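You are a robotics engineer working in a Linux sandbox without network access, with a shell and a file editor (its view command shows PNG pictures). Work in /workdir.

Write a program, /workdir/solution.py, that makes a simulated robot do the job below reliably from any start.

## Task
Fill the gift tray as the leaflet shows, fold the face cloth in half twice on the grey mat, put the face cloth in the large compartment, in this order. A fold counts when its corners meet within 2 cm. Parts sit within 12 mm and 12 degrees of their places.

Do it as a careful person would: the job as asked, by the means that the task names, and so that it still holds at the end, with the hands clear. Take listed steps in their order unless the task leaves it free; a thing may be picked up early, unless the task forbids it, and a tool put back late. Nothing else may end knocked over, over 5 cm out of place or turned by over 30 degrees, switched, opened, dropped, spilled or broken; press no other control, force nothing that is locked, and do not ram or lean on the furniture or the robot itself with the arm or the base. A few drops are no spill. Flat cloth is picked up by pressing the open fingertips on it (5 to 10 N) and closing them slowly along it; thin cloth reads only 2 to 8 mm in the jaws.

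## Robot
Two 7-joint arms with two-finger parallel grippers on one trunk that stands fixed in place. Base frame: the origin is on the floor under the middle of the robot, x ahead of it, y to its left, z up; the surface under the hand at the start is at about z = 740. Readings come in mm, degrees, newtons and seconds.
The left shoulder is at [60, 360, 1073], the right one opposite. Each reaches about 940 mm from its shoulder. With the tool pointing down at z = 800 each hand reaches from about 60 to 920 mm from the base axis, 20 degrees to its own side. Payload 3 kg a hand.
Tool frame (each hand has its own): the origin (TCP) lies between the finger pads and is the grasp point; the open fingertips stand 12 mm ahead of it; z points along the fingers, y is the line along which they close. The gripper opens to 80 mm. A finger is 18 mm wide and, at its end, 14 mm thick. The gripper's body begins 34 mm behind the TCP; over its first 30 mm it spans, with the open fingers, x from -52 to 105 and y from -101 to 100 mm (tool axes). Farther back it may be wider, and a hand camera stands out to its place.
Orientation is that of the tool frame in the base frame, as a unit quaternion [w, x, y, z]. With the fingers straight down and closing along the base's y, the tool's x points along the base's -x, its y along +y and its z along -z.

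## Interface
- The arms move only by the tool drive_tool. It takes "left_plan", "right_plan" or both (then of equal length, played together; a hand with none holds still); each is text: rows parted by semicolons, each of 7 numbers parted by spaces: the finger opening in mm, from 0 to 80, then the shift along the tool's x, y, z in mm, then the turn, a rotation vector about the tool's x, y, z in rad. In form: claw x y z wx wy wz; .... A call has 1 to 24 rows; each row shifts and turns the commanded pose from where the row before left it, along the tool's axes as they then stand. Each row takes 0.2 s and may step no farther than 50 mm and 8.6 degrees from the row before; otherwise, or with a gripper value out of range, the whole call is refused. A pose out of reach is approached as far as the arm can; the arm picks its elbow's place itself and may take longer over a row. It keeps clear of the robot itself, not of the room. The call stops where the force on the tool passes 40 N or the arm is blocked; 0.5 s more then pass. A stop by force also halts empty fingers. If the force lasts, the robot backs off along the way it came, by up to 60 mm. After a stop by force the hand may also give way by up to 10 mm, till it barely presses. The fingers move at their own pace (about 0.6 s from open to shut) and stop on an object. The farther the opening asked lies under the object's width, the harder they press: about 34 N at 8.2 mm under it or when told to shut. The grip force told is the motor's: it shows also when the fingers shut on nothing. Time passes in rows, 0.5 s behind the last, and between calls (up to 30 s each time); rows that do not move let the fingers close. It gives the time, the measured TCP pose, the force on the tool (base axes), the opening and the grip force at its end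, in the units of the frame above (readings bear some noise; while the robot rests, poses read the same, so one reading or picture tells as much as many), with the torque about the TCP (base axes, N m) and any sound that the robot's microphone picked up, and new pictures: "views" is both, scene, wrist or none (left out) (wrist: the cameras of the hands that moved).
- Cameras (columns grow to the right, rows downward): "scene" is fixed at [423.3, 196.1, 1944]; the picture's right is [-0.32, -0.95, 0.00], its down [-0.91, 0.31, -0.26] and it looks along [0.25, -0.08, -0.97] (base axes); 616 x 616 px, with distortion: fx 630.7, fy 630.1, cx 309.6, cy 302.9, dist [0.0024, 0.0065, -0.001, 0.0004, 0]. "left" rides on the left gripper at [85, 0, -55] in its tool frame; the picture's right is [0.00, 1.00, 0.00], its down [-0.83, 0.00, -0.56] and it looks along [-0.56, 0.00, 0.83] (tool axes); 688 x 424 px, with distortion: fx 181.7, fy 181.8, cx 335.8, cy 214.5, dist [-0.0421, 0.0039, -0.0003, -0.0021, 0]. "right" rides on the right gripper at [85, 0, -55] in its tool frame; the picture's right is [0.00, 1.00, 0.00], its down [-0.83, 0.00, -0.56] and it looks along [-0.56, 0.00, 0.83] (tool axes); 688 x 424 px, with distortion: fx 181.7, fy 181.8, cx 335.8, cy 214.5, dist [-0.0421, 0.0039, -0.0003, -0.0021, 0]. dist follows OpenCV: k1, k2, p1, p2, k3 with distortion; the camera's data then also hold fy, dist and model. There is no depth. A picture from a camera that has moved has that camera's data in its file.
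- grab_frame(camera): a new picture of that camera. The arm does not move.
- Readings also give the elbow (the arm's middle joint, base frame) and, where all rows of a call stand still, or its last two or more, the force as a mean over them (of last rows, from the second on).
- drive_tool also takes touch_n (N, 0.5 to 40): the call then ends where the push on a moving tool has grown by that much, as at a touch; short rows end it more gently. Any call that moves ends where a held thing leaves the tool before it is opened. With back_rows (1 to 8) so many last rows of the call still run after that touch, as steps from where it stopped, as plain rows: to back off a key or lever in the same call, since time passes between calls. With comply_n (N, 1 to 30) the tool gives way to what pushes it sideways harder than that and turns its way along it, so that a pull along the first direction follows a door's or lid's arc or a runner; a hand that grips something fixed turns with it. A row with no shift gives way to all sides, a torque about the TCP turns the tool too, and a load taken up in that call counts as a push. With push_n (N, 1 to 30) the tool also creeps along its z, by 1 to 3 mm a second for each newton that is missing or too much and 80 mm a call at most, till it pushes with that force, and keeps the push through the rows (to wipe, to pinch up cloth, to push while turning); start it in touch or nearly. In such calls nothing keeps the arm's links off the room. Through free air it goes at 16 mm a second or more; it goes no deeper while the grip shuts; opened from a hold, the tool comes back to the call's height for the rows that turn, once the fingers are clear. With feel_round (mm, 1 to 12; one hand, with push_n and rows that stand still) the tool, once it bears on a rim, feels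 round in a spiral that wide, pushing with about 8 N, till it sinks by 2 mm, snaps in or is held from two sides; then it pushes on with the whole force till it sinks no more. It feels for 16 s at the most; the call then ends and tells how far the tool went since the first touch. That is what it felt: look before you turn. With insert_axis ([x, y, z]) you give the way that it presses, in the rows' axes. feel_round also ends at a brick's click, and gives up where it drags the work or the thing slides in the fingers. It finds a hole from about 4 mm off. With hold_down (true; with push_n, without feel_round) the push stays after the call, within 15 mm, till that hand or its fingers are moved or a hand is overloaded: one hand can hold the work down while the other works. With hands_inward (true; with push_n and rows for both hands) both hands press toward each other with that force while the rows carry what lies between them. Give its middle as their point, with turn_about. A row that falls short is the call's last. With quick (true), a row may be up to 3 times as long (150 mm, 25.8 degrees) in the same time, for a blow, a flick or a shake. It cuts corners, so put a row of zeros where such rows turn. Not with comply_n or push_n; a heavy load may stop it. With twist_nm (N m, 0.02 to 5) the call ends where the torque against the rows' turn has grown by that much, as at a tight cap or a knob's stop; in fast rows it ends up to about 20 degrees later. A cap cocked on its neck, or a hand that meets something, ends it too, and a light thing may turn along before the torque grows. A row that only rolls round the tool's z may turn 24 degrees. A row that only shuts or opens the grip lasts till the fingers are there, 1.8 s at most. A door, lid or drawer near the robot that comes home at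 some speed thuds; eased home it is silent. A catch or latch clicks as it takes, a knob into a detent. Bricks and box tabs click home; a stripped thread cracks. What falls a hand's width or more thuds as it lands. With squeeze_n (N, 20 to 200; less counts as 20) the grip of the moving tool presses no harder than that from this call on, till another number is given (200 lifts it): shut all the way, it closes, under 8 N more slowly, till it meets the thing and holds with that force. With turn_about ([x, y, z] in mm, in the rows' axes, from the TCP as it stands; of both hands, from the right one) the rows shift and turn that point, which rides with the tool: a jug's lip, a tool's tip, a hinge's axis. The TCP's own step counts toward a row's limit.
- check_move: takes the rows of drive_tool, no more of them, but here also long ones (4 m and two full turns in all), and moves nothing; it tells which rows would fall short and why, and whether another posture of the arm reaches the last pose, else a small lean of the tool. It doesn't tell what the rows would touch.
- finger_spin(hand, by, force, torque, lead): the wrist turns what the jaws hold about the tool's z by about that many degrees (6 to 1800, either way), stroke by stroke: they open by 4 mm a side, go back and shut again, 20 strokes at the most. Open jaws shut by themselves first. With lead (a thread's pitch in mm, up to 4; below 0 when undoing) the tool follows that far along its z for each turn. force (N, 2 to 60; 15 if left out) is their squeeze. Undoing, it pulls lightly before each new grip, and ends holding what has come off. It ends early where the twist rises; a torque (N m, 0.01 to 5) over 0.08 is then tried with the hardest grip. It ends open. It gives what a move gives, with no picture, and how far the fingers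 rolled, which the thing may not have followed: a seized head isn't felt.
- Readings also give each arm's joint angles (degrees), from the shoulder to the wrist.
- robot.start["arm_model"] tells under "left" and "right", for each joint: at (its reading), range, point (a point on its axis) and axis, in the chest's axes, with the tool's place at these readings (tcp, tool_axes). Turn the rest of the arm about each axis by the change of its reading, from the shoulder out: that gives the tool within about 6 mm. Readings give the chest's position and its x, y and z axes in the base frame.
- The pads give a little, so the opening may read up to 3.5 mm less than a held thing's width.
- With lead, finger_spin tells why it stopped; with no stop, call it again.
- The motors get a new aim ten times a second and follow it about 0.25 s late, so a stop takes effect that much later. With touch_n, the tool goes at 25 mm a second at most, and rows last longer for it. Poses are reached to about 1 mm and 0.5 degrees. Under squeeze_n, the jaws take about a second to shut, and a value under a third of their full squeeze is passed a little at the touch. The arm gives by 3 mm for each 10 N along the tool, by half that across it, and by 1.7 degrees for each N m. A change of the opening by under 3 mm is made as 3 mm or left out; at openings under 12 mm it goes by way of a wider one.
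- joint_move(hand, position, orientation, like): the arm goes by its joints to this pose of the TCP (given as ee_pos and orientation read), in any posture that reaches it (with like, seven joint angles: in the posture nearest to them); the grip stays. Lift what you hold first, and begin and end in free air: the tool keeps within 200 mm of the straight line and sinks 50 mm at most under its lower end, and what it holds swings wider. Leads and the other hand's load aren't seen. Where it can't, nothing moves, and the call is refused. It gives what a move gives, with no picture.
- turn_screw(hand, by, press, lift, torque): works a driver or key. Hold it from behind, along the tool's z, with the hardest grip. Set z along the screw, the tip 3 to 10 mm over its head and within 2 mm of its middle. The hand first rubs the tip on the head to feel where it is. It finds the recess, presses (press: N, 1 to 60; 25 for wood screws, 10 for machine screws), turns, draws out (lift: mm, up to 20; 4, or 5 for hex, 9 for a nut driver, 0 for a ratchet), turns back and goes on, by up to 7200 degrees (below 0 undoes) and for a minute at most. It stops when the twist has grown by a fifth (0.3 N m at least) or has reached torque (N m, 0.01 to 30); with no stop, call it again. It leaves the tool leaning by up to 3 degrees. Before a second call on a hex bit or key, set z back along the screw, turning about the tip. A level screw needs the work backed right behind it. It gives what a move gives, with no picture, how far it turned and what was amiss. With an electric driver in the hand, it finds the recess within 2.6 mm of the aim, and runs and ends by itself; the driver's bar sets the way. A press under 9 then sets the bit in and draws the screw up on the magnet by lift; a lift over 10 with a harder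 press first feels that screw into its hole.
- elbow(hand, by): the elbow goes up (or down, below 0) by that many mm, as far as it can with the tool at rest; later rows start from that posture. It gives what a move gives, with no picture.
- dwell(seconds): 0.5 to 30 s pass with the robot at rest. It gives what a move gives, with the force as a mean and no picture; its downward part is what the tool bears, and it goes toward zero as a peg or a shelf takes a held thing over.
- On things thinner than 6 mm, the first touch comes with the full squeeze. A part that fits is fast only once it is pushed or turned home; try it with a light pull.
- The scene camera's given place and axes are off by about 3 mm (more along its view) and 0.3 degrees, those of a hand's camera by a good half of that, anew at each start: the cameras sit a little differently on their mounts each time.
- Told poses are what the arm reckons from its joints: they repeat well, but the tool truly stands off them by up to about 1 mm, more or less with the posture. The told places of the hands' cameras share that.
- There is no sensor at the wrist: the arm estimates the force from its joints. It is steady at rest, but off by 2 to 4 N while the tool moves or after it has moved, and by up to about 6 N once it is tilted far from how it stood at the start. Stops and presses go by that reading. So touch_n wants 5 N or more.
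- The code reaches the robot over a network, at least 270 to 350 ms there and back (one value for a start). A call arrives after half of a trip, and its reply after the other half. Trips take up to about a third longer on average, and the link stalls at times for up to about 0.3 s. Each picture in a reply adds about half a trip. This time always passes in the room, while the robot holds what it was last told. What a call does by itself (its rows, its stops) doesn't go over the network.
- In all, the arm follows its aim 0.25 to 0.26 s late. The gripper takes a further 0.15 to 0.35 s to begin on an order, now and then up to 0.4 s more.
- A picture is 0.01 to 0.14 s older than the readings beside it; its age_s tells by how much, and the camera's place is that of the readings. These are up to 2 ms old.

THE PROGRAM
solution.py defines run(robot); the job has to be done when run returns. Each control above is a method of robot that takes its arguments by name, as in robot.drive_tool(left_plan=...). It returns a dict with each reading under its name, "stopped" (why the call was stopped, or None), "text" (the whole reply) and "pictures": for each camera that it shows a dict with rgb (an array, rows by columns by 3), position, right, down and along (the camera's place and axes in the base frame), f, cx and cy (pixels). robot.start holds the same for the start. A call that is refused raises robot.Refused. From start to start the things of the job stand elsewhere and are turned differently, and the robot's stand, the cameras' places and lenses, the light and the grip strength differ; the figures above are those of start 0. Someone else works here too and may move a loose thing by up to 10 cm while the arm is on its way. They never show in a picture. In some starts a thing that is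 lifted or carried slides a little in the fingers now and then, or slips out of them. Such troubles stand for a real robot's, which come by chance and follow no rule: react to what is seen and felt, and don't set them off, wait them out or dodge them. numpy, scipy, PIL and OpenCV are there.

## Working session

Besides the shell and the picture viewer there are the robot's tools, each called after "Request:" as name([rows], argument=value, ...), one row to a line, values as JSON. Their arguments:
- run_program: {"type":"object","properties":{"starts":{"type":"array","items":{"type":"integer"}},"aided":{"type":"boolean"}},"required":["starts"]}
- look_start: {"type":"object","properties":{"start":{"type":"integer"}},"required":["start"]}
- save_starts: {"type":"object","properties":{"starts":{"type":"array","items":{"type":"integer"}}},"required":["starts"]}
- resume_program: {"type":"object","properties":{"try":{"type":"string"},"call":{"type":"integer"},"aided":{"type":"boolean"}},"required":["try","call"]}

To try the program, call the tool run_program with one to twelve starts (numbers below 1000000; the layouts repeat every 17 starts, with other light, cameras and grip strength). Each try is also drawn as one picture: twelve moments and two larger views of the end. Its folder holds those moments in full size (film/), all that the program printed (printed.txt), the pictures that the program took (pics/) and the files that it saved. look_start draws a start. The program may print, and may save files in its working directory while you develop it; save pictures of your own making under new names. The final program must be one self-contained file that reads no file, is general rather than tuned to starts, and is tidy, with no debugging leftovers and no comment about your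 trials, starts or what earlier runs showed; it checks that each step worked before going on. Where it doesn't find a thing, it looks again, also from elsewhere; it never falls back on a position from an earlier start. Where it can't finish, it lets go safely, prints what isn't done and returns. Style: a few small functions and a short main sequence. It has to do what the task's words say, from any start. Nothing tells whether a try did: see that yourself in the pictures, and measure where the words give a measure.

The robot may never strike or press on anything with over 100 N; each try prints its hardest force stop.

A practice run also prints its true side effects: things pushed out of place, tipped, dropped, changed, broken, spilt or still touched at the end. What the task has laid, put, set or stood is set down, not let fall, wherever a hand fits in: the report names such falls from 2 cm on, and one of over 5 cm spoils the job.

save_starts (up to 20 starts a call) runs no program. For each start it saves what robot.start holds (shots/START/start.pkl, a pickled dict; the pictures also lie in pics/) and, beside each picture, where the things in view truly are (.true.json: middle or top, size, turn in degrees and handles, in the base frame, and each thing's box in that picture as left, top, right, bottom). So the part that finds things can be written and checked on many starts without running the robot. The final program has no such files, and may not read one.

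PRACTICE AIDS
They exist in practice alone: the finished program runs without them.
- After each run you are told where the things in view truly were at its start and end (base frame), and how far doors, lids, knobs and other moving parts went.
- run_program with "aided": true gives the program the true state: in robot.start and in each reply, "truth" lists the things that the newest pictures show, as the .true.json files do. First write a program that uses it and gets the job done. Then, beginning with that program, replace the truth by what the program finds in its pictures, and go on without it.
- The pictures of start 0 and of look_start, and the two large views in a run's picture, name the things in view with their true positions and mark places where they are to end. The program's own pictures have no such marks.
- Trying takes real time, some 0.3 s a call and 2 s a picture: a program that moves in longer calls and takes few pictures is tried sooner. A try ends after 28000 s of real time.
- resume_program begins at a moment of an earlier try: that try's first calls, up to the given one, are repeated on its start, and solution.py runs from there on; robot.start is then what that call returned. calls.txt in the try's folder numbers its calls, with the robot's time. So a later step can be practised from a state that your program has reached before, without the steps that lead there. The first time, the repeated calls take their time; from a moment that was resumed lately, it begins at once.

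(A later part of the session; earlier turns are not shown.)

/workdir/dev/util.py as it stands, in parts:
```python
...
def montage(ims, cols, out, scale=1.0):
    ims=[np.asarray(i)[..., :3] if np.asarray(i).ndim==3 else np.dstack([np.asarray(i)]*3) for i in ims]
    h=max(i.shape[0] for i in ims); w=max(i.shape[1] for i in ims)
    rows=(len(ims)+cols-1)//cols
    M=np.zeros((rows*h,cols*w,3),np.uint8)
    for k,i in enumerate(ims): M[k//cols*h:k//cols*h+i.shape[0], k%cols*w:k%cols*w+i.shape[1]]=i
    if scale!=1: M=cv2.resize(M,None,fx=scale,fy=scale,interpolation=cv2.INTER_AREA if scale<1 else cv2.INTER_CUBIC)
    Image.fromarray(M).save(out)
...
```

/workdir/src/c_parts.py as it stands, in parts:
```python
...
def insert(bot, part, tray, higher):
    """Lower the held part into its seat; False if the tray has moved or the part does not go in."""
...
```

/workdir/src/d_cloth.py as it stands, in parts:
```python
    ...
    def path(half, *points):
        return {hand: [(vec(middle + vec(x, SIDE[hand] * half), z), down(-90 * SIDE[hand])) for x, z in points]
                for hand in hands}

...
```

Request:
run_program(starts=[4,7,8,9,12,13,14,15], aided=true)

```text
start 4: the program ran to its end; ended at 782 s after 345 calls; force stops 0; side effects: none; picture: runs/032_start4/film.png
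truly, at the start (base frame, mm): soap dish middle [788.0, 217.0, 752.0], turned -8.0 degrees; gift soap middle [633.0, 234.0, 752.0], turned 96.0 degrees; lip balm stick middle [593.0, 310.0, 770.0], turned 96.0 degrees; face cloth middle [763.0, 12.0, 763.0], its own corners [[795.0, 73.0, 748.0], [708.0, 30.0, 745.0], [721.0, -113.0, 745.0], [853.0, 44.0, 747.0]], 32% lying open; grey mat top [705.0, -10.0, 742.0], turned -90.0 degrees; large compartment top [628.0, -325.0, 746.0], turned -90.0 degrees; side wall middle [627.0, 432.0, 768.0], turned -90.0 degrees; side wall middle [672.0, 432.0, 768.0], turned -90.0 degrees; gift tray middle [675.0, -325.0, 754.0], turned -90.0 degrees; long divider middle [717.0, 432.0, 768.0], turned -90.0 degrees; board holder middle [695.0, 432.0, 749.0], turned -90.0 degrees; long divider middle [762.0, 432.0, 768.0], turned -90.0 degrees; thumb nut middle [545.0, 595.0, 748.0], turned -90.0 degrees
truly, at the end (base frame, mm): soap dish middle [768.0, -307.0, 758.0], turned -90.0 degrees; gift soap middle [769.0, -304.0, 774.0], turned 90.0 degrees; lip balm stick middle [770.0, -391.0, 776.0], turned 96.0 degrees; face cloth middle [634.0, -332.0, 759.0], its own corners [[565.0, -274.0, 749.0], [564.0, -274.0, 755.0], [568.0, -267.0, 761.0], [565.0, -283.0, 772.0]], 26% lying open; grey mat top [705.0, -10.0, 742.0], turned -90.0 degrees; large compartment top [628.0, -325.0, 746.0], turned -90.0 degrees; side wall middle [627.0, 432.0, 768.0], turned -90.0 degrees; side wall middle [672.0, 432.0, 768.0], turned -90.0 degrees; long divider middle [717.0, 432.0, 768.0], turned -90.0 degrees; board holder middle [695.0, 432.0, 749.0], turned -90.0 degrees; brown mailer left inner wall middle [630.0, -554.0, 741.0], turned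 to -0.0 degrees (shut 90.0, open 0.0); long divider middle [762.0, 432.0, 768.0], turned -90.0 degrees; brown mailer left wall top middle [630.0, -585.0, 741.0], turned to -0.0 degrees (shut 90.0, open 0.0); thumb nut middle [545.0, 595.0, 748.0], turned -90.0 degrees; brown mailer left outer wall middle [630.0, -617.0, 741.0], turned to -0.0 degrees (shut 90.0, open 0.0); gift tray middle [675.0, -325.0, 754.0], turned -90.0 degrees
truly, parts that move: brown mailer left inner wall turns from 90 (shut) to 0 (open) degrees: -0 at the start, -0 to -0 on the way, -0 at the end; brown mailer left wall top turns from 90 (shut) to 0 (open) degrees: -0 at the start, -0 to -0 on the way, -0 at the end; brown mailer left back ear turns from 90 (shut) to 0 (open) degrees: 0 at the start, 0 to 0 on the way, 0 at the end; brown mailer left lid wing turns from 90 (shut) to 0 (open) degrees: 0 at the start, 0 to 0 on the way, 0 at the end; brown mailer left outer wall turns from 90 (shut) to 0 (open) degrees: -0 at the start, -0 to -0 on the way, -0 at the end; brown mailer left front ear turns from 90 (shut) to 0 (open) degrees: -0 at the start, -0 to -0 on the way, -0 at the end; brown mailer back wall turns from 90 (shut) to 0 (open) degrees: -0 at the start, -0 to -0 on the way, -0 at the end; brown mailer lid turns from 90 (shut) to 0 (open) degrees: -0 at the start, -0 to -0 on the way, -0 at the end
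G fold 10 [[-2,3],[-1,10]] (0.0s)
G fold 13 [[-1,5],[1,8],[0,-5]] (0.0s)
G short14 13 [[-1,5],[1,8],[0,-5]] (0.0s)
G short18 16 [[-1,0],[3,7],[0,-9]] (0.0s)
Done.
REAL 1196

start 7: the program ran to its end; ended at 797 s after 358 calls; force stops 0; side effects: none; picture: runs/032_start7/film.png
truly, at the start (base frame, mm): soap dish middle [516.0, 263.0, 752.0], turned 1.0 degrees; gift soap middle [621.0, 237.0, 752.0], turned 162.0 degrees; lip balm stick middle [639.0, 296.0, 770.0], turned -176.0 degrees; face cloth middle [709.0, 44.0, 764.0], its own corners [[749.0, 108.0, 748.0], [661.0, 67.0, 745.0], [653.0, -75.0, 745.0], [804.0, 64.0, 747.0]], 32% lying open; grey mat top [655.0, -10.0, 742.0], turned -90.0 degrees; large compartment top [578.0, -325.0, 746.0], turned -90.0 degrees; gift tray middle [625.0, -325.0, 754.0], turned -90.0 degrees; side wall middle [577.0, 432.0, 768.0], turned -90.0 degrees; side wall middle [622.0, 432.0, 768.0], turned -90.0 degrees; long divider middle [667.0, 432.0, 768.0], turned -90.0 degrees; board holder middle [645.0, 432.0, 749.0], turned -90.0 degrees; long divider middle [712.0, 432.0, 768.0], turned -90.0 degrees; brown mailer left inner wall middle [580.0, -554.0, 741.0], turned to -0.0 degrees (shut 90.0, open 0.0)
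truly, at the end (base frame, mm): soap dish middle [720.0, -305.0, 758.0], turned -90.0 degrees; gift soap middle [719.0, -307.0, 774.0], turned 90.0 degrees; lip balm stick middle [718.0, -391.0, 776.0], turned -176.0 degrees; face cloth middle [581.0, -330.0, 759.0], its own corners [[513.0, -274.0, 749.0], [519.0, -267.0, 754.0], [520.0, -260.0, 759.0], [518.0, -270.0, 772.0]], 26% lying open; grey mat top [655.0, -10.0, 742.0], turned -90.0 degrees; large compartment top [578.0, -325.0, 746.0], turned -90.0 degrees; side wall middle [622.0, 432.0, 768.0], turned -90.0 degrees; side wall middle [577.0, 432.0, 768.0], turned -90.0 degrees; long divider middle [667.0, 432.0, 768.0], turned -90.0 degrees; long divider middle [712.0, 432.0, 768.0], turned -90.0 degrees; board holder middle [645.0, 432.0, 749.0], turned -90.0 degrees; brown mailer left inner wall middle [580.0, -554.0, 741.0], turned to -0.0 degrees (shut 90.0, open 0.0); brown mailer left wall top middle [580.0, -585.0, 741.0], turned to -0.0 degrees (shut 90.0, open 0.0); gift tray middle [625.0, -325.0, 754.0], turned -90.0 degrees; brown mailer left outer wall middle [580.0, -617.0, 741.0], turned to -0.0 degrees (shut 90.0, open 0.0); thumb nut middle [495.0, 595.0, 748.0], turned -90.0 degrees
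truly, parts that move: brown mailer left inner wall turns from 90 (shut) to 0 (open) degrees: -0 at the start, -0 to -0 on the way, -0 at the end; brown mailer left wall top turns from 90 (shut) to 0 (open) degrees: -0 at the start, -0 to -0 on the way, -0 at the end; brown mailer left back ear turns from 90 (shut) to 0 (open) degrees: 0 at the start, 0 to 0 on the way, 0 at the end; brown mailer left lid wing turns from 90 (shut) to 0 (open) degrees: 0 at the start, 0 to 0 on the way, 0 at the end; brown mailer left outer wall turns from 90 (shut) to 0 (open) degrees: -0 at the start, -0 to -0 on the way, -0 at the end; brown mailer left front ear turns from 90 (shut) to 0 (open) degrees: -0 at the start, -0 to -0 on the way, -0 at the end; brown mailer back wall turns from 90 (shut) to 0 (open) degrees: -0 at the start, -0 to -0 on the way, -0 at the end; brown mailer lid turns from 90 (shut) to 0 (open) degrees: -0 at the start, -0 to -0 on the way, -0 at the end
Looking again: the soap dish is not in the fingers
G fold 12 [[4,8],[1,12]] (0.0s)
G fold 14 [[5,6],[5,14],[1,5]] (0.0s)
G short12 14 [[5,6],[5,14],[1,5]] (0.0s)
G short12 15 [[6,7],[7,14],[5,4]] (0.0s)
Done.
REAL 1181

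start 8: the program ran to its end; ended at 848 s after 363 calls; force stops 0; side effects: none; picture: runs/032_start8/film.png
truly, at the start (base frame, mm): soap dish middle [529.0, 305.0, 752.0], turned -127.0 degrees; gift soap middle [840.0, 340.0, 752.0], turned 38.0 degrees; lip balm stick middle [705.0, 322.0, 770.0], turned 58.0 degrees; face cloth middle [657.0, 42.0, 763.0], its own corners [[676.0, 109.0, 745.0], [604.0, 56.0, 745.0], [653.0, -94.0, 745.0], [740.0, 98.0, 746.0]], 34% lying open; grey mat top [655.0, 40.0, 742.0], turned -90.0 degrees; large compartment top [578.0, -275.0, 746.0], turned -90.0 degrees; side wall middle [622.0, 482.0, 768.0], turned -90.0 degrees; side wall middle [577.0, 482.0, 768.0], turned -90.0 degrees; long divider middle [667.0, 482.0, 768.0], turned -90.0 degrees; long divider middle [712.0, 482.0, 768.0], turned -90.0 degrees; board holder middle [645.0, 482.0, 749.0], turned -90.0 degrees; gift tray middle [625.0, -275.0, 754.0], turned -90.0 degrees; thumb nut middle [495.0, 645.0, 748.0], turned -90.0 degrees
truly, at the end (base frame, mm): soap dish middle [720.0, -254.0, 758.0], turned -89.0 degrees; gift soap middle [718.0, -252.0, 774.0], turned 90.0 degrees; lip balm stick middle [719.0, -340.0, 776.0], turned 58.0 degrees; face cloth middle [576.0, -285.0, 759.0], its own corners [[508.0, -229.0, 749.0], [510.0, -224.0, 755.0], [508.0, -220.0, 763.0], [511.0, -234.0, 774.0]], 26% lying open; grey mat top [655.0, 40.0, 742.0], turned -90.0 degrees; large compartment top [578.0, -275.0, 746.0], turned -90.0 degrees; side wall middle [622.0, 482.0, 768.0], turned -90.0 degrees; side wall middle [577.0, 482.0, 768.0], turned -90.0 degrees; long divider middle [667.0, 482.0, 768.0], turned -90.0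 degrees; long divider middle [712.0, 482.0, 768.0], turned -90.0 degrees; board holder middle [645.0, 482.0, 749.0], turned -90.0 degrees; brown mailer left inner wall middle [580.0, -504.0, 741.0], turned to -0.0 degrees (shut 90.0, open 0.0); brown mailer left wall top middle [580.0, -535.0, 741.0], turned to -0.0 degrees (shut 90.0, open 0.0); brown mailer left outer wall middle [580.0, -567.0, 741.0], turned to -0.0 degrees (shut 90.0, open 0.0); brown mailer left back ear middle [659.0, -578.0, 741.0], turned to 0.0 degrees (shut 90.0, open 0.0); brown mailer left front ear middle [500.0, -578.0, 741.0], turned to -0.0 degrees (shut 90.0, open 0.0)
truly, parts that move: brown mailer left inner wall turns from 90 (shut) to 0 (open) degrees: -0 at the start, -0 to -0 on the way, -0 at the end; brown mailer left wall top turns from 90 (shut) to 0 (open) degrees: -0 at the start, -0 to -0 on the way, -0 at the end; brown mailer left outer wall turns from 90 (shut) to 0 (open) degrees: -0 at the start, -0 to -0 on the way, -0 at the end; brown mailer left back ear turns from 90 (shut) to 0 (open) degrees: 0 at the start, 0 to 0 on the way, 0 at the end; brown mailer left lid wing turns from 90 (shut) to 0 (open) degrees: 0 at the start, 0 to 0 on the way, 0 at the end; brown mailer left front ear turns from 90 (shut) to 0 (open) degrees: -0 at the start, -0 to -0 on the way, -0 at the end; brown mailer back wall turns from 90 (shut) to 0 (open) degrees: -0 at the start, -0 to -0 on the way, -0 at the end; brown mailer front wall turns from 90 (shut) to 0 (open) degrees: 0 at the start, 0 to 0 on the way, 0 at the end
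G fold 21 [[2,7],[-15,15]] (0.1s)
G slide 10 [[2,7],[-2,10]] by [12.  0.] (0.0s)
G fold 12 [[2,6],[0,11],[2,-1]] (0.0s)
G short13 12 [[2,6],[0,11],[2,-1]] (0.0s)
G short14 14 [[2,5],[0,9],[3,-5]] (0.0s)
Done.
REAL 1299

start 9: the program ran to its end; ended at 1158 s after 488 calls; force stops 0; side effects: none; picture: runs/032_start9/film.png
truly, at the start (base frame, mm): soap dish middle [642.0, 260.0, 752.0], turned -4.0 degrees; gift soap middle [519.0, 240.0, 752.0], turned -32.0 degrees; lip balm stick middle [733.0, 293.0, 770.0], turned -12.0 degrees; face cloth middle [731.0, -50.0, 764.0], its own corners [[748.0, 23.0, 747.0], [680.0, -42.0, 745.0], [737.0, -186.0, 745.0], [813.0, 3.0, 746.0]], 33% lying open; grey mat top [655.0, -10.0, 742.0], turned -90.0 degrees; large compartment top [578.0, -325.0, 746.0], turned -90.0 degrees; thumb nut middle [495.0, 595.0, 748.0], turned -90.0 degrees; short divider middle [555.0, 880.0, 768.0], turned 0.0 degrees; short divider middle [555.0, 920.0, 768.0], turned 0.0 degrees; slab mould base middle [645.0, 700.0, 784.0], turned -90.0 degrees; board holder middle [555.0, 940.0, 749.0], turned 0.0 degrees; gift tray middle [625.0, -325.0, 754.0], turned -90.0 degrees; side wall middle [577.0, 432.0, 768.0], turned -90.0 degrees; clamp bar middle [780.0, 700.0, 746.0], turned -90.0 degrees; side wall middle [622.0, 432.0, 768.0], turned -90.0 degrees; long divider middle [667.0, 432.0, 768.0], turned -90.0 degrees
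truly, at the end (base frame, mm): soap dish middle [716.0, -304.0, 758.0], turned -90.0 degrees; gift soap middle [718.0, -305.0, 774.0], turned -90.0 degrees; lip balm stick middle [718.0, -390.0, 776.0], turned -12.0 degrees; face cloth middle [580.0, -332.0, 759.0], its own corners [[522.0, -265.0, 754.0], [517.0, -269.0, 749.0], [517.0, -275.0, 773.0], [518.0, -263.0, 762.0]], 26% lying open; grey mat top [655.0, -10.0, 742.0], turned -90.0 degrees; large compartment top [578.0, -325.0, 746.0], turned -90.0 degrees; side wall middle [622.0, 432.0, 768.0], turned -90.0 degrees; side wall middle [577.0, 432.0, 768.0], turned -90.0 degrees; long divider middle [667.0, 432.0, 768.0], turned -90.0 degrees; long divider middle [712.0, 432.0, 768.0], turned -90.0 degrees; board holder middle [645.0, 432.0, 749.0], turned -90.0 degrees; brown mailer left inner wall middle [580.0, -554.0, 741.0], turned to -0.0 degrees (shut 90.0, open 0.0); brown mailer left wall top middle [580.0, -585.0, 741.0], turned to -0.0 degrees (shut 90.0, open 0.0); gift tray middle [625.0, -325.0, 754.0], turned -90.0 degrees; brown mailer left outer wall middle [580.0, -617.0, 741.0], turned to -0.0 degrees (shut 90.0, open 0.0); thumb nut middle [495.0, 595.0, 748.0], turned -90.0 degrees
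truly, parts that move: brown mailer left inner wall turns from 90 (shut) to 0 (open) degrees: -0 at the start, -0 to -0 on the way, -0 at the end; brown mailer left wall top turns from 90 (shut) to 0 (open) degrees: -0 at the start, -0 to -0 on the way, -0 at the end; brown mailer left back ear turns from 90 (shut) to 0 (open) degrees: 0 at the start, 0 to 0 on the way, 0 at the end; brown mailer left lid wing turns from 90 (shut) to 0 (open) degrees: 0 at the start, 0 to 0 on the way, 0 at the end; brown mailer left outer wall turns from 90 (shut) to 0 (open) degrees: -0 at the start, -0 to -0 on the way, -0 at the end; brown mailer left front ear turns from 90 (shut) to 0 (open) degrees: -0 at the start, -0 to -0 on the way, -0 at the end; brown mailer back wall turns from 90 (shut) to 0 (open) degrees: -0 at the start, -0 to -0 on the way, -0 at the end; brown mailer front wall turns from 90 (shut) to 0 (open) degrees: 0 at the start, 0 to 0 on the way, 0 at the end
Looking again: the hand did not get to the soap dish
G fold 13 [[3,5],[-6,12]] (0.1s)
G fold 10 [[4,8],[0,9],[5,0]] (0.0s)
G short11 10 [[4,8],[0,9],[5,0]] (0.0s)
G short14 12 [[5,4],[1,6],[0,-6]] (0.0s)
Done.
REAL 2087

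start 12: the program ran to its end; ended at 740 s after 330 calls; force stops 0; side effects: none; picture: runs/032_start12/film.png
truly, at the start (base frame, mm): soap dish middle [659.0, 259.0, 752.0], turned 106.0 degrees; gift soap middle [486.0, 356.0, 752.0], turned -130.0 degrees; lip balm stick middle [572.0, 267.0, 770.0], turned -71.0 degrees; face cloth middle [694.0, -43.0, 762.0], its own corners [[699.0, 24.0, 748.0], [638.0, -45.0, 745.0], [725.0, -183.0, 745.0], [754.0, 28.0, 746.0]], 35% lying open; grey mat top [655.0, -10.0, 742.0], turned -90.0 degrees; large compartment top [578.0, -325.0, 746.0], turned -90.0 degrees; side wall middle [577.0, 432.0, 768.0], turned -90.0 degrees; side wall middle [622.0, 432.0, 768.0], turned -90.0 degrees; gift tray middle [625.0, -325.0, 754.0], turned -90.0 degrees; long divider middle [667.0, 432.0, 768.0], turned -90.0 degrees; long divider middle [712.0, 432.0, 768.0], turned -90.0 degrees; board holder middle [645.0, 432.0, 749.0], turned -90.0 degrees
truly, at the end (base frame, mm): soap dish middle [720.0, -306.0, 758.0], turned 89.0 degrees; gift soap middle [719.0, -305.0, 774.0], turned -89.0 degrees; lip balm stick middle [720.0, -390.0, 776.0], turned -71.0 degrees; face cloth middle [580.0, -334.0, 759.0], its own corners [[519.0, -268.0, 756.0], [522.0, -264.0, 767.0], [514.0, -277.0, 772.0], [517.0, -269.0, 749.0]], 27% lying open; grey mat top [655.0, -10.0, 742.0], turned -90.0 degrees; large compartment top [578.0, -325.0, 746.0], turned -90.0 degrees; side wall middle [622.0, 432.0, 768.0], turned -90.0 degrees; side wall middle [577.0, 432.0, 768.0], turned -90.0 degrees; long divider middle [667.0, 432.0, 768.0], turned -90.0 degrees; long divider middle [712.0, 432.0, 768.0],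 turned -90.0 degrees; board holder middle [645.0, 432.0, 749.0], turned -90.0 degrees; brown mailer left inner wall middle [580.0, -554.0, 741.0], turned to -0.0 degrees (shut 90.0, open 0.0); brown mailer left wall top middle [580.0, -585.0, 741.0], turned to -0.0 degrees (shut 90.0, open 0.0); gift tray middle [625.0, -325.0, 754.0], turned -90.0 degrees; brown mailer left outer wall middle [580.0, -617.0, 741.0], turned to -0.0 degrees (shut 90.0, open 0.0); thumb nut middle [495.0, 595.0, 748.0], turned -90.0 degrees
truly, parts that move: brown mailer left inner wall turns from 90 (shut) to 0 (open) degrees: -0 at the start, -0 to -0 on the way, -0 at the end; brown mailer left wall top turns from 90 (shut) to 0 (open) degrees: -0 at the start, -0 to -0 on the way, -0 at the end; brown mailer left back ear turns from 90 (shut) to 0 (open) degrees: 0 at the start, 0 to 0 on the way, 0 at the end; brown mailer left lid wing turns from 90 (shut) to 0 (open) degrees: 0 at the start, 0 to 0 on the way, 0 at the end; brown mailer left outer wall turns from 90 (shut) to 0 (open) degrees: -0 at the start, -0 to -0 on the way, -0 at the end; brown mailer left front ear turns from 90 (shut) to 0 (open) degrees: -0 at the start, -0 to -0 on the way, -0 at the end; brown mailer back wall turns from 90 (shut) to 0 (open) degrees: -0 at the start, -0 to -0 on the way, -0 at the end; brown mailer front wall turns from 90 (shut) to 0 (open) degrees: 0 at the start, 0 to 0 on the way, 0 at the end
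G fold 9 [[3,3],[0,9]] (0.0s)
G fold 12 [[1,5],[5,10],[-1,-1]] (0.0s)
G short14 12 [[1,5],[5,10],[-1,-1]] (0.0s)
G short14 15 [[2,1],[5,5],[-3,-8]] (0.0s)
Done.
REAL 1085

start 13: the program ran to its end; ended at 739 s after 330 calls; force stops 0; side effects: none; picture: runs/032_start13/film.png
truly, at the start (base frame, mm): soap dish middle [631.0, 288.0, 752.0], turned -62.0 degrees; gift soap middle [486.0, 344.0, 752.0], turned -122.0 degrees; lip balm stick middle [753.0, 263.0, 770.0], turned -114.0 degrees; face cloth middle [648.0, 11.0, 764.0], its own corners [[644.0, 82.0, 747.0], [595.0, -4.0, 745.0], [683.0, -117.0, 745.0], [712.0, 82.0, 747.0]], 31% lying open; large compartment top [578.0, -275.0, 746.0], turned -90.0 degrees; gift tray middle [625.0, -275.0, 754.0], turned -90.0 degrees; side wall middle [577.0, 482.0, 768.0], turned -90.0 degrees; side wall middle [622.0, 482.0, 768.0], turned -90.0 degrees; long divider middle [667.0, 482.0, 768.0], turned -90.0 degrees; gift tray leaflet middle [947.0, -49.0, 873.0], turned -90.0 degrees; board holder middle [645.0, 482.0, 749.0], turned -90.0 degrees; brown mailer left inner wall middle [580.0, -504.0, 741.0], turned to -0.0 degrees (shut 90.0, open 0.0)
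truly, at the end (base frame, mm): soap dish middle [716.0, -256.0, 758.0], turned -90.0 degrees; gift soap middle [718.0, -253.0, 774.0], turned -90.0 degrees; lip balm stick middle [719.0, -341.0, 776.0], turned -113.0 degrees; face cloth middle [581.0, -284.0, 759.0], its own corners [[517.0, -223.0, 749.0], [523.0, -214.0, 753.0], [515.0, -219.0, 761.0], [525.0, -222.0, 772.0]], 26% lying open; grey mat top [655.0, 40.0, 742.0], turned -90.0 degrees; large compartment top [578.0, -275.0, 746.0], turned -90.0 degrees; side wall middle [622.0, 482.0, 768.0], turned -90.0 degrees; side wall middle [577.0, 482.0, 768.0], turned -90.0 degrees; long divider middle [667.0, 482.0, 768.0], turned -90.0 degrees; long divider middle [712.0, 482.0, 768.0], turned -90.0 degrees; board holder middle [645.0, 482.0, 749.0], turned -90.0 degrees; brown mailer left inner wall middle [580.0, -504.0, 741.0], turned to -0.0 degrees (shut 90.0, open 0.0); brown mailer left wall top middle [580.0, -535.0, 741.0], turned to -0.0 degrees (shut 90.0, open 0.0); brown mailer left outer wall middle [580.0, -567.0, 741.0], turned to -0.0 degrees (shut 90.0, open 0.0); brown mailer left back ear middle [659.0, -578.0, 741.0], turned to 0.0 degrees (shut 90.0, open 0.0); brown mailer left front ear middle [500.0, -578.0, 741.0], turned to -0.0 degrees (shut 90.0, open 0.0)
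truly, parts that move: brown mailer left inner wall turns from 90 (shut) to 0 (open) degrees: -0 at the start, -0 to -0 on the way, -0 at the end; brown mailer left wall top turns from 90 (shut) to 0 (open) degrees: -0 at the start, -0 to -0 on the way, -0 at the end; brown mailer left outer wall turns from 90 (shut) to 0 (open) degrees: -0 at the start, -0 to -0 on the way, -0 at the end; brown mailer left back ear turns from 90 (shut) to 0 (open) degrees: 0 at the start, 0 to 0 on the way, 0 at the end; brown mailer left lid wing turns from 90 (shut) to 0 (open) degrees: 0 at the start, 0 to 0 on the way, 0 at the end; brown mailer left front ear turns from 90 (shut) to 0 (open) degrees: -0 at the start, -0 to -0 on the way, -0 at the end; brown mailer back wall turns from 90 (shut) to 0 (open) degrees: -0 at the start, -0 to -0 on the way, -0 at the end; brown mailer front wall turns from 90 (shut) to 0 (open) degrees: 0 at the start, 0 to 0 on the way, 0 at the end
G fold 17 [[1,6],[-11,13]] (0.0s)
G fold 10 [[2,7],[-3,4],[7,4]] (0.0s)
G short4 10 [[2,7],[-3,4],[7,4]] (0.0s)
G short8 10 [[6,9],[-2,4],[8,1]] (0.0s)
Done.
REAL 1113

start 14: the program ran to its end; ended at 737 s after 329 calls; force stops 0; side effects: none; picture: runs/032_start14/film.png
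truly, at the start (base frame, mm): soap dish middle [763.0, 302.0, 752.0], turned -177.0 degrees; gift soap middle [527.0, 364.0, 752.0], turned 163.0 degrees; lip balm stick middle [610.0, 268.0, 770.0], turned 166.0 degrees; face cloth middle [690.0, 43.0, 764.0], its own corners [[711.0, 112.0, 750.0], [642.0, 53.0, 745.0], [693.0, -93.0, 745.0], [765.0, 100.0, 746.0]], 32% lying open; grey mat top [705.0, 40.0, 742.0], turned -90.0 degrees; large compartment top [628.0, -275.0, 746.0], turned -90.0 degrees; gift tray middle [675.0, -275.0, 754.0], turned -90.0 degrees; side wall middle [627.0, 482.0, 768.0], turned -90.0 degrees; side wall middle [672.0, 482.0, 768.0], turned -90.0 degrees; long divider middle [717.0, 482.0, 768.0], turned -90.0 degrees; board holder middle [695.0, 482.0, 749.0], turned -90.0 degrees; long divider middle [762.0, 482.0, 768.0], turned -90.0 degrees; brown mailer left inner wall middle [630.0, -504.0, 741.0], turned to -0.0 degrees (shut 90.0, open 0.0); brown mailer left wall top middle [630.0, -535.0, 741.0], turned to -0.0 degrees (shut 90.0, open 0.0)
truly, at the end (base frame, mm): soap dish middle [770.0, -254.0, 758.0], turned 90.0 degrees; gift soap middle [769.0, -253.0, 774.0], turned 90.0 degrees; lip balm stick middle [769.0, -342.0, 776.0], turned 167.0 degrees; face cloth middle [634.0, -284.0, 759.0], its own corners [[571.0, -222.0, 755.0], [572.0, -218.0, 767.0], [565.0, -233.0, 774.0], [567.0, -221.0, 749.0]], 25% lying open; grey mat top [705.0, 40.0, 742.0], turned -90.0 degrees; large compartment top [628.0, -275.0, 746.0], turned -90.0 degrees; side wall middle [627.0, 482.0, 768.0], turned -90.0 degrees; side wall middle [672.0, 482.0, 768.0], turned -90.0 degrees; long divider middle [717.0, 482.0, 768.0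], turned -90.0 degrees; brown mailer left inner wall middle [630.0, -504.0, 741.0], turned to -0.0 degrees (shut 90.0, open 0.0); brown mailer left wall top middle [630.0, -535.0, 741.0], turned to -0.0 degrees (shut 90.0, open 0.0); board holder middle [695.0, 482.0, 749.0], turned -90.0 degrees; long divider middle [762.0, 482.0, 768.0], turned -90.0 degrees; brown mailer left outer wall middle [630.0, -567.0, 741.0], turned to -0.0 degrees (shut 90.0, open 0.0); brown mailer left front ear middle [550.0, -578.0, 741.0], turned to -0.0 degrees (shut 90.0, open 0.0); brown mailer left back ear middle [709.0, -578.0, 741.0], turned to 0.0 degrees (shut 90.0, open 0.0)
truly, parts that move: brown mailer left inner wall turns from 90 (shut) to 0 (open) degrees: -0 at the start, -0 to -0 on the way, -0 at the end; brown mailer left wall top turns from 90 (shut) to 0 (open) degrees: -0 at the start, -0 to -0 on the way, -0 at the end; brown mailer left outer wall turns from 90 (shut) to 0 (open) degrees: -0 at the start, -0 to -0 on the way, -0 at the end; brown mailer left back ear turns from 90 (shut) to 0 (open) degrees: 0 at the start, 0 to 0 on the way, 0 at the end; brown mailer left lid wing turns from 90 (shut) to 0 (open) degrees: 0 at the start, 0 to 0 on the way, 0 at the end; brown mailer left front ear turns from 90 (shut) to 0 (open) degrees: -0 at the start, -0 to -0 on the way, -0 at the end; brown mailer front wall turns from 90 (shut) to 0 (open) degrees: 0 at the start, 0 to 0 on the way, 0 at the end; brown mailer back wall turns from 90 (shut) to 0 (open) degrees: -0 at the start, -0 to -0 on the way, -0 at the end
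G fold 6 [[4,0],[1,6]] (0.0s)
G fold 13 [[4,4],[5,8],[0,-5]] (0.0s)
G short14 13 [[4,4],[5,8],[0,-5]] (0.0s)
G short16 16 [[4,-1],[5,3],[-2,-12]] (0.0s)
Done.
REAL 1118

start 15: the program ran to its end; ended at 813 s after 366 calls; force stops 0; side effects: none; picture: runs/032_start15/film.png
truly, at the start (base frame, mm): soap dish middle [679.0, 305.0, 752.0], turned -142.0 degrees; gift soap middle [551.0, 291.0, 752.0], turned -106.0 degrees; lip balm stick middle [935.0, 211.0, 770.0], turned 36.0 degrees; face cloth middle [687.0, 95.0, 764.0], its own corners [[714.0, 154.0, 746.0], [633.0, 110.0, 745.0], [655.0, -39.0, 745.0], [758.0, 121.0, 745.0]], 31% lying open; grey mat top [655.0, 40.0, 742.0], turned -90.0 degrees; large compartment top [578.0, -275.0, 746.0], turned -90.0 degrees; thumb nut middle [495.0, 645.0, 748.0], turned -90.0 degrees; gift tray middle [625.0, -275.0, 754.0], turned -90.0 degrees; short divider middle [555.0, 930.0, 768.0], turned 0.0 degrees; slab mould base middle [645.0, 750.0, 784.0], turned -90.0 degrees; short divider middle [555.0, 970.0, 768.0], turned 0.0 degrees; board holder middle [555.0, 990.0, 749.0], turned 0.0 degrees; side wall middle [577.0, 482.0, 768.0], turned -90.0 degrees; side wall middle [622.0, 482.0, 768.0], turned -90.0 degrees; long divider middle [667.0, 482.0, 768.0], turned -90.0 degrees; board holder middle [645.0, 482.0, 749.0], turned -90.0 degrees
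truly, at the end (base frame, mm): soap dish middle [718.0, -255.0, 758.0], turned -89.0 degrees; gift soap middle [718.0, -254.0, 774.0], turned -89.0 degrees; lip balm stick middle [718.0, -341.0, 776.0], turned 35.0 degrees; face cloth middle [582.0, -284.0, 760.0], its own corners [[517.0, -220.0, 749.0], [523.0, -219.0, 754.0], [524.0, -215.0, 761.0], [516.0, -227.0, 774.0]], 25% lying open; grey mat top [655.0, 40.0, 742.0], turned -90.0 degrees; large compartment top [578.0, -275.0, 746.0], turned -90.0 degrees; side wall middle [622.0, 482.0, 768.0], turned -90.0 degrees; side wall middle [577.0, 482.0, 768.0], turned -90.0 degrees; long divider middle [667.0, 482.0, 768.0], turned -90.0 degrees; long divider middle [712.0, 482.0, 768.0], turned -90.0 degrees; board holder middle [645.0, 482.0, 749.0], turned -90.0 degrees; brown mailer left inner wall middle [580.0, -504.0, 741.0], turned to -0.0 degrees (shut 90.0, open 0.0); brown mailer left wall top middle [580.0, -535.0, 741.0], turned to -0.0 degrees (shut 90.0, open 0.0); brown mailer left outer wall middle [580.0, -567.0, 741.0], turned to -0.0 degrees (shut 90.0, open 0.0); brown mailer left back ear middle [659.0, -578.0, 741.0], turned to 0.0 degrees (shut 90.0, open 0.0); brown mailer left front ear middle [500.0, -578.0, 741.0], turned to -0.0 degrees (shut 90.0, open 0.0)
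truly, parts that move: brown mailer left inner wall turns from 90 (shut) to 0 (open) degrees: -0 at the start, -0 to -0 on the way, -0 at the end; brown mailer left wall top turns from 90 (shut) to 0 (open) degrees: -0 at the start, -0 to -0 on the way, -0 at the end; brown mailer left outer wall turns from 90 (shut) to 0 (open) degrees: -0 at the start, -0 to -0 on the way, -0 at the end; brown mailer left back ear turns from 90 (shut) to 0 (open) degrees: 0 at the start, 0 to 0 on the way, 0 at the end; brown mailer left lid wing turns from 90 (shut) to 0 (open) degrees: 0 at the start, 0 to 0 on the way, 0 at the end; brown mailer left front ear turns from 90 (shut) to 0 (open) degrees: -0 at the start, -0 to -0 on the way, -0 at the end; brown mailer back wall turns from 90 (shut) to 0 (open) degrees: -0 at the start, -0 to -0 on the way, -0 at the end; brown mailer front wall turns from 90 (shut) to 0 (open) degrees: 0 at the start, 0 to 0 on the way, 0 at the end
Looking again: stopped in row 4 (right hand): the held thing left the tool; the commanded pose is now the measured one
G fold 10 [[3,-1],[2,10]] (0.0s)
G fold 9 [[4,2],[5,3],[0,-5]] (0.0s)
G short10 9 [[4,2],[5,3],[0,-5]] (0.0s)
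G short12 14 [[6,1],[7,5],[-1,-7]] (0.0s)
Done.
REAL 1164
```

View /workdir/runs/032_start14/film.png

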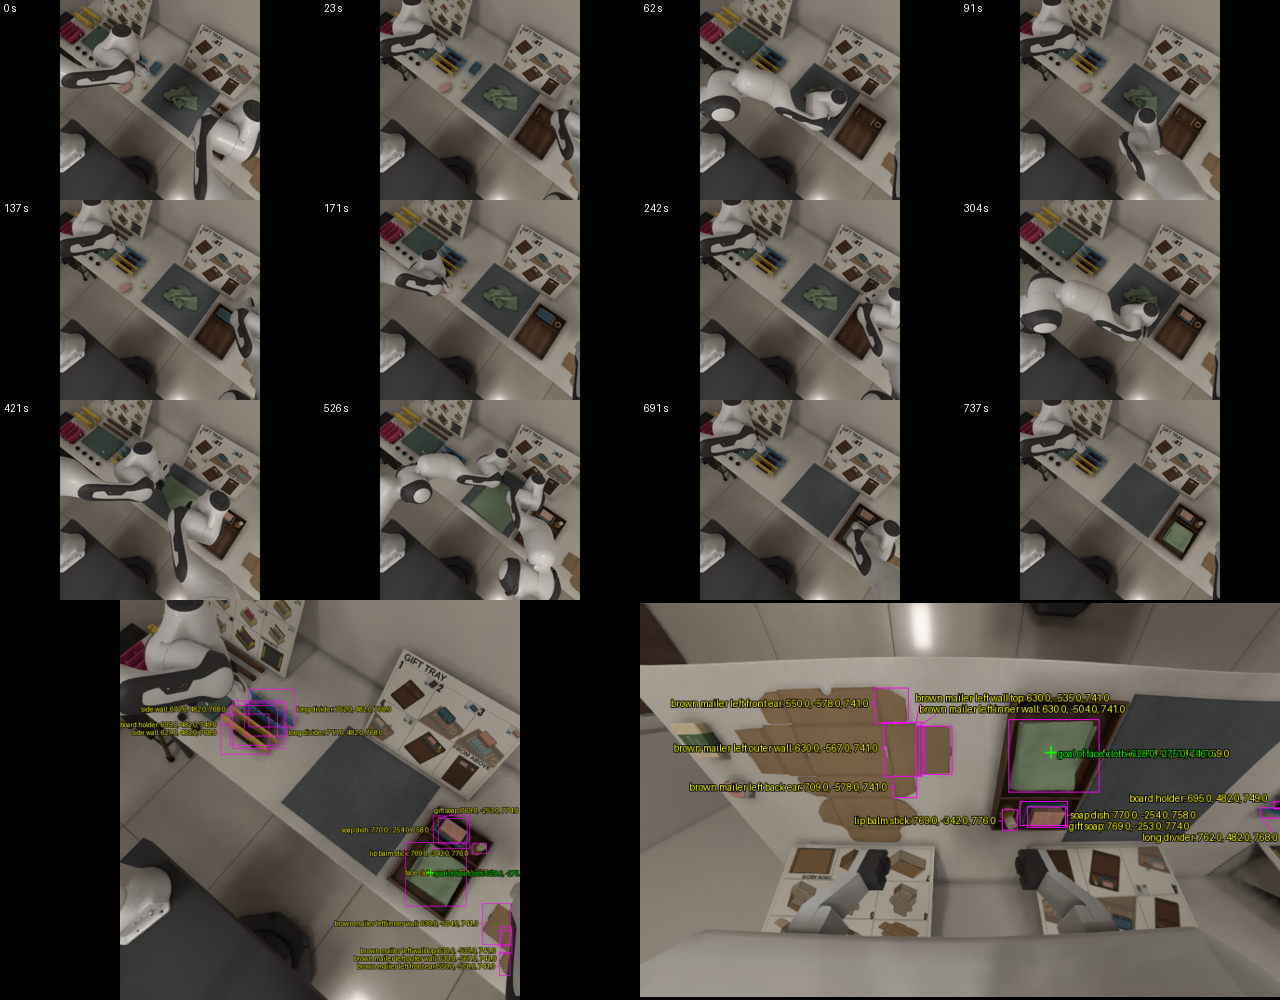

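```bash
cd /workdir; python3 - <<'E'
import sys; sys.path.insert(0,'dev')
from util import *
ims=[]
for s in (4,7,8,9,12,13,14,15):
    fs=sorted(glob.glob(f'runs/032_start{s}/pics/*right.png'))
    im=np.array(Image.open(fs[2]).convert('RGB'))[::-1,::-1][70:200,150:450]; ims.append(im)
montage(ims,2,'/tmp/a.png',2.2)
E
grep -c joint_move runs/032_*/log.txt; grep -h SHORT runs/032_*/log.txt | cut -c1-250
```

```text
runs/032_start12/log.txt:14
runs/032_start13/log.txt:14
runs/032_start14/log.txt:14
runs/032_start15/log.txt:16
runs/032_start4/log.txt:14
runs/032_start7/log.txt:16
runs/032_start8/log.txt:14
runs/032_start9/log.txt:18
```

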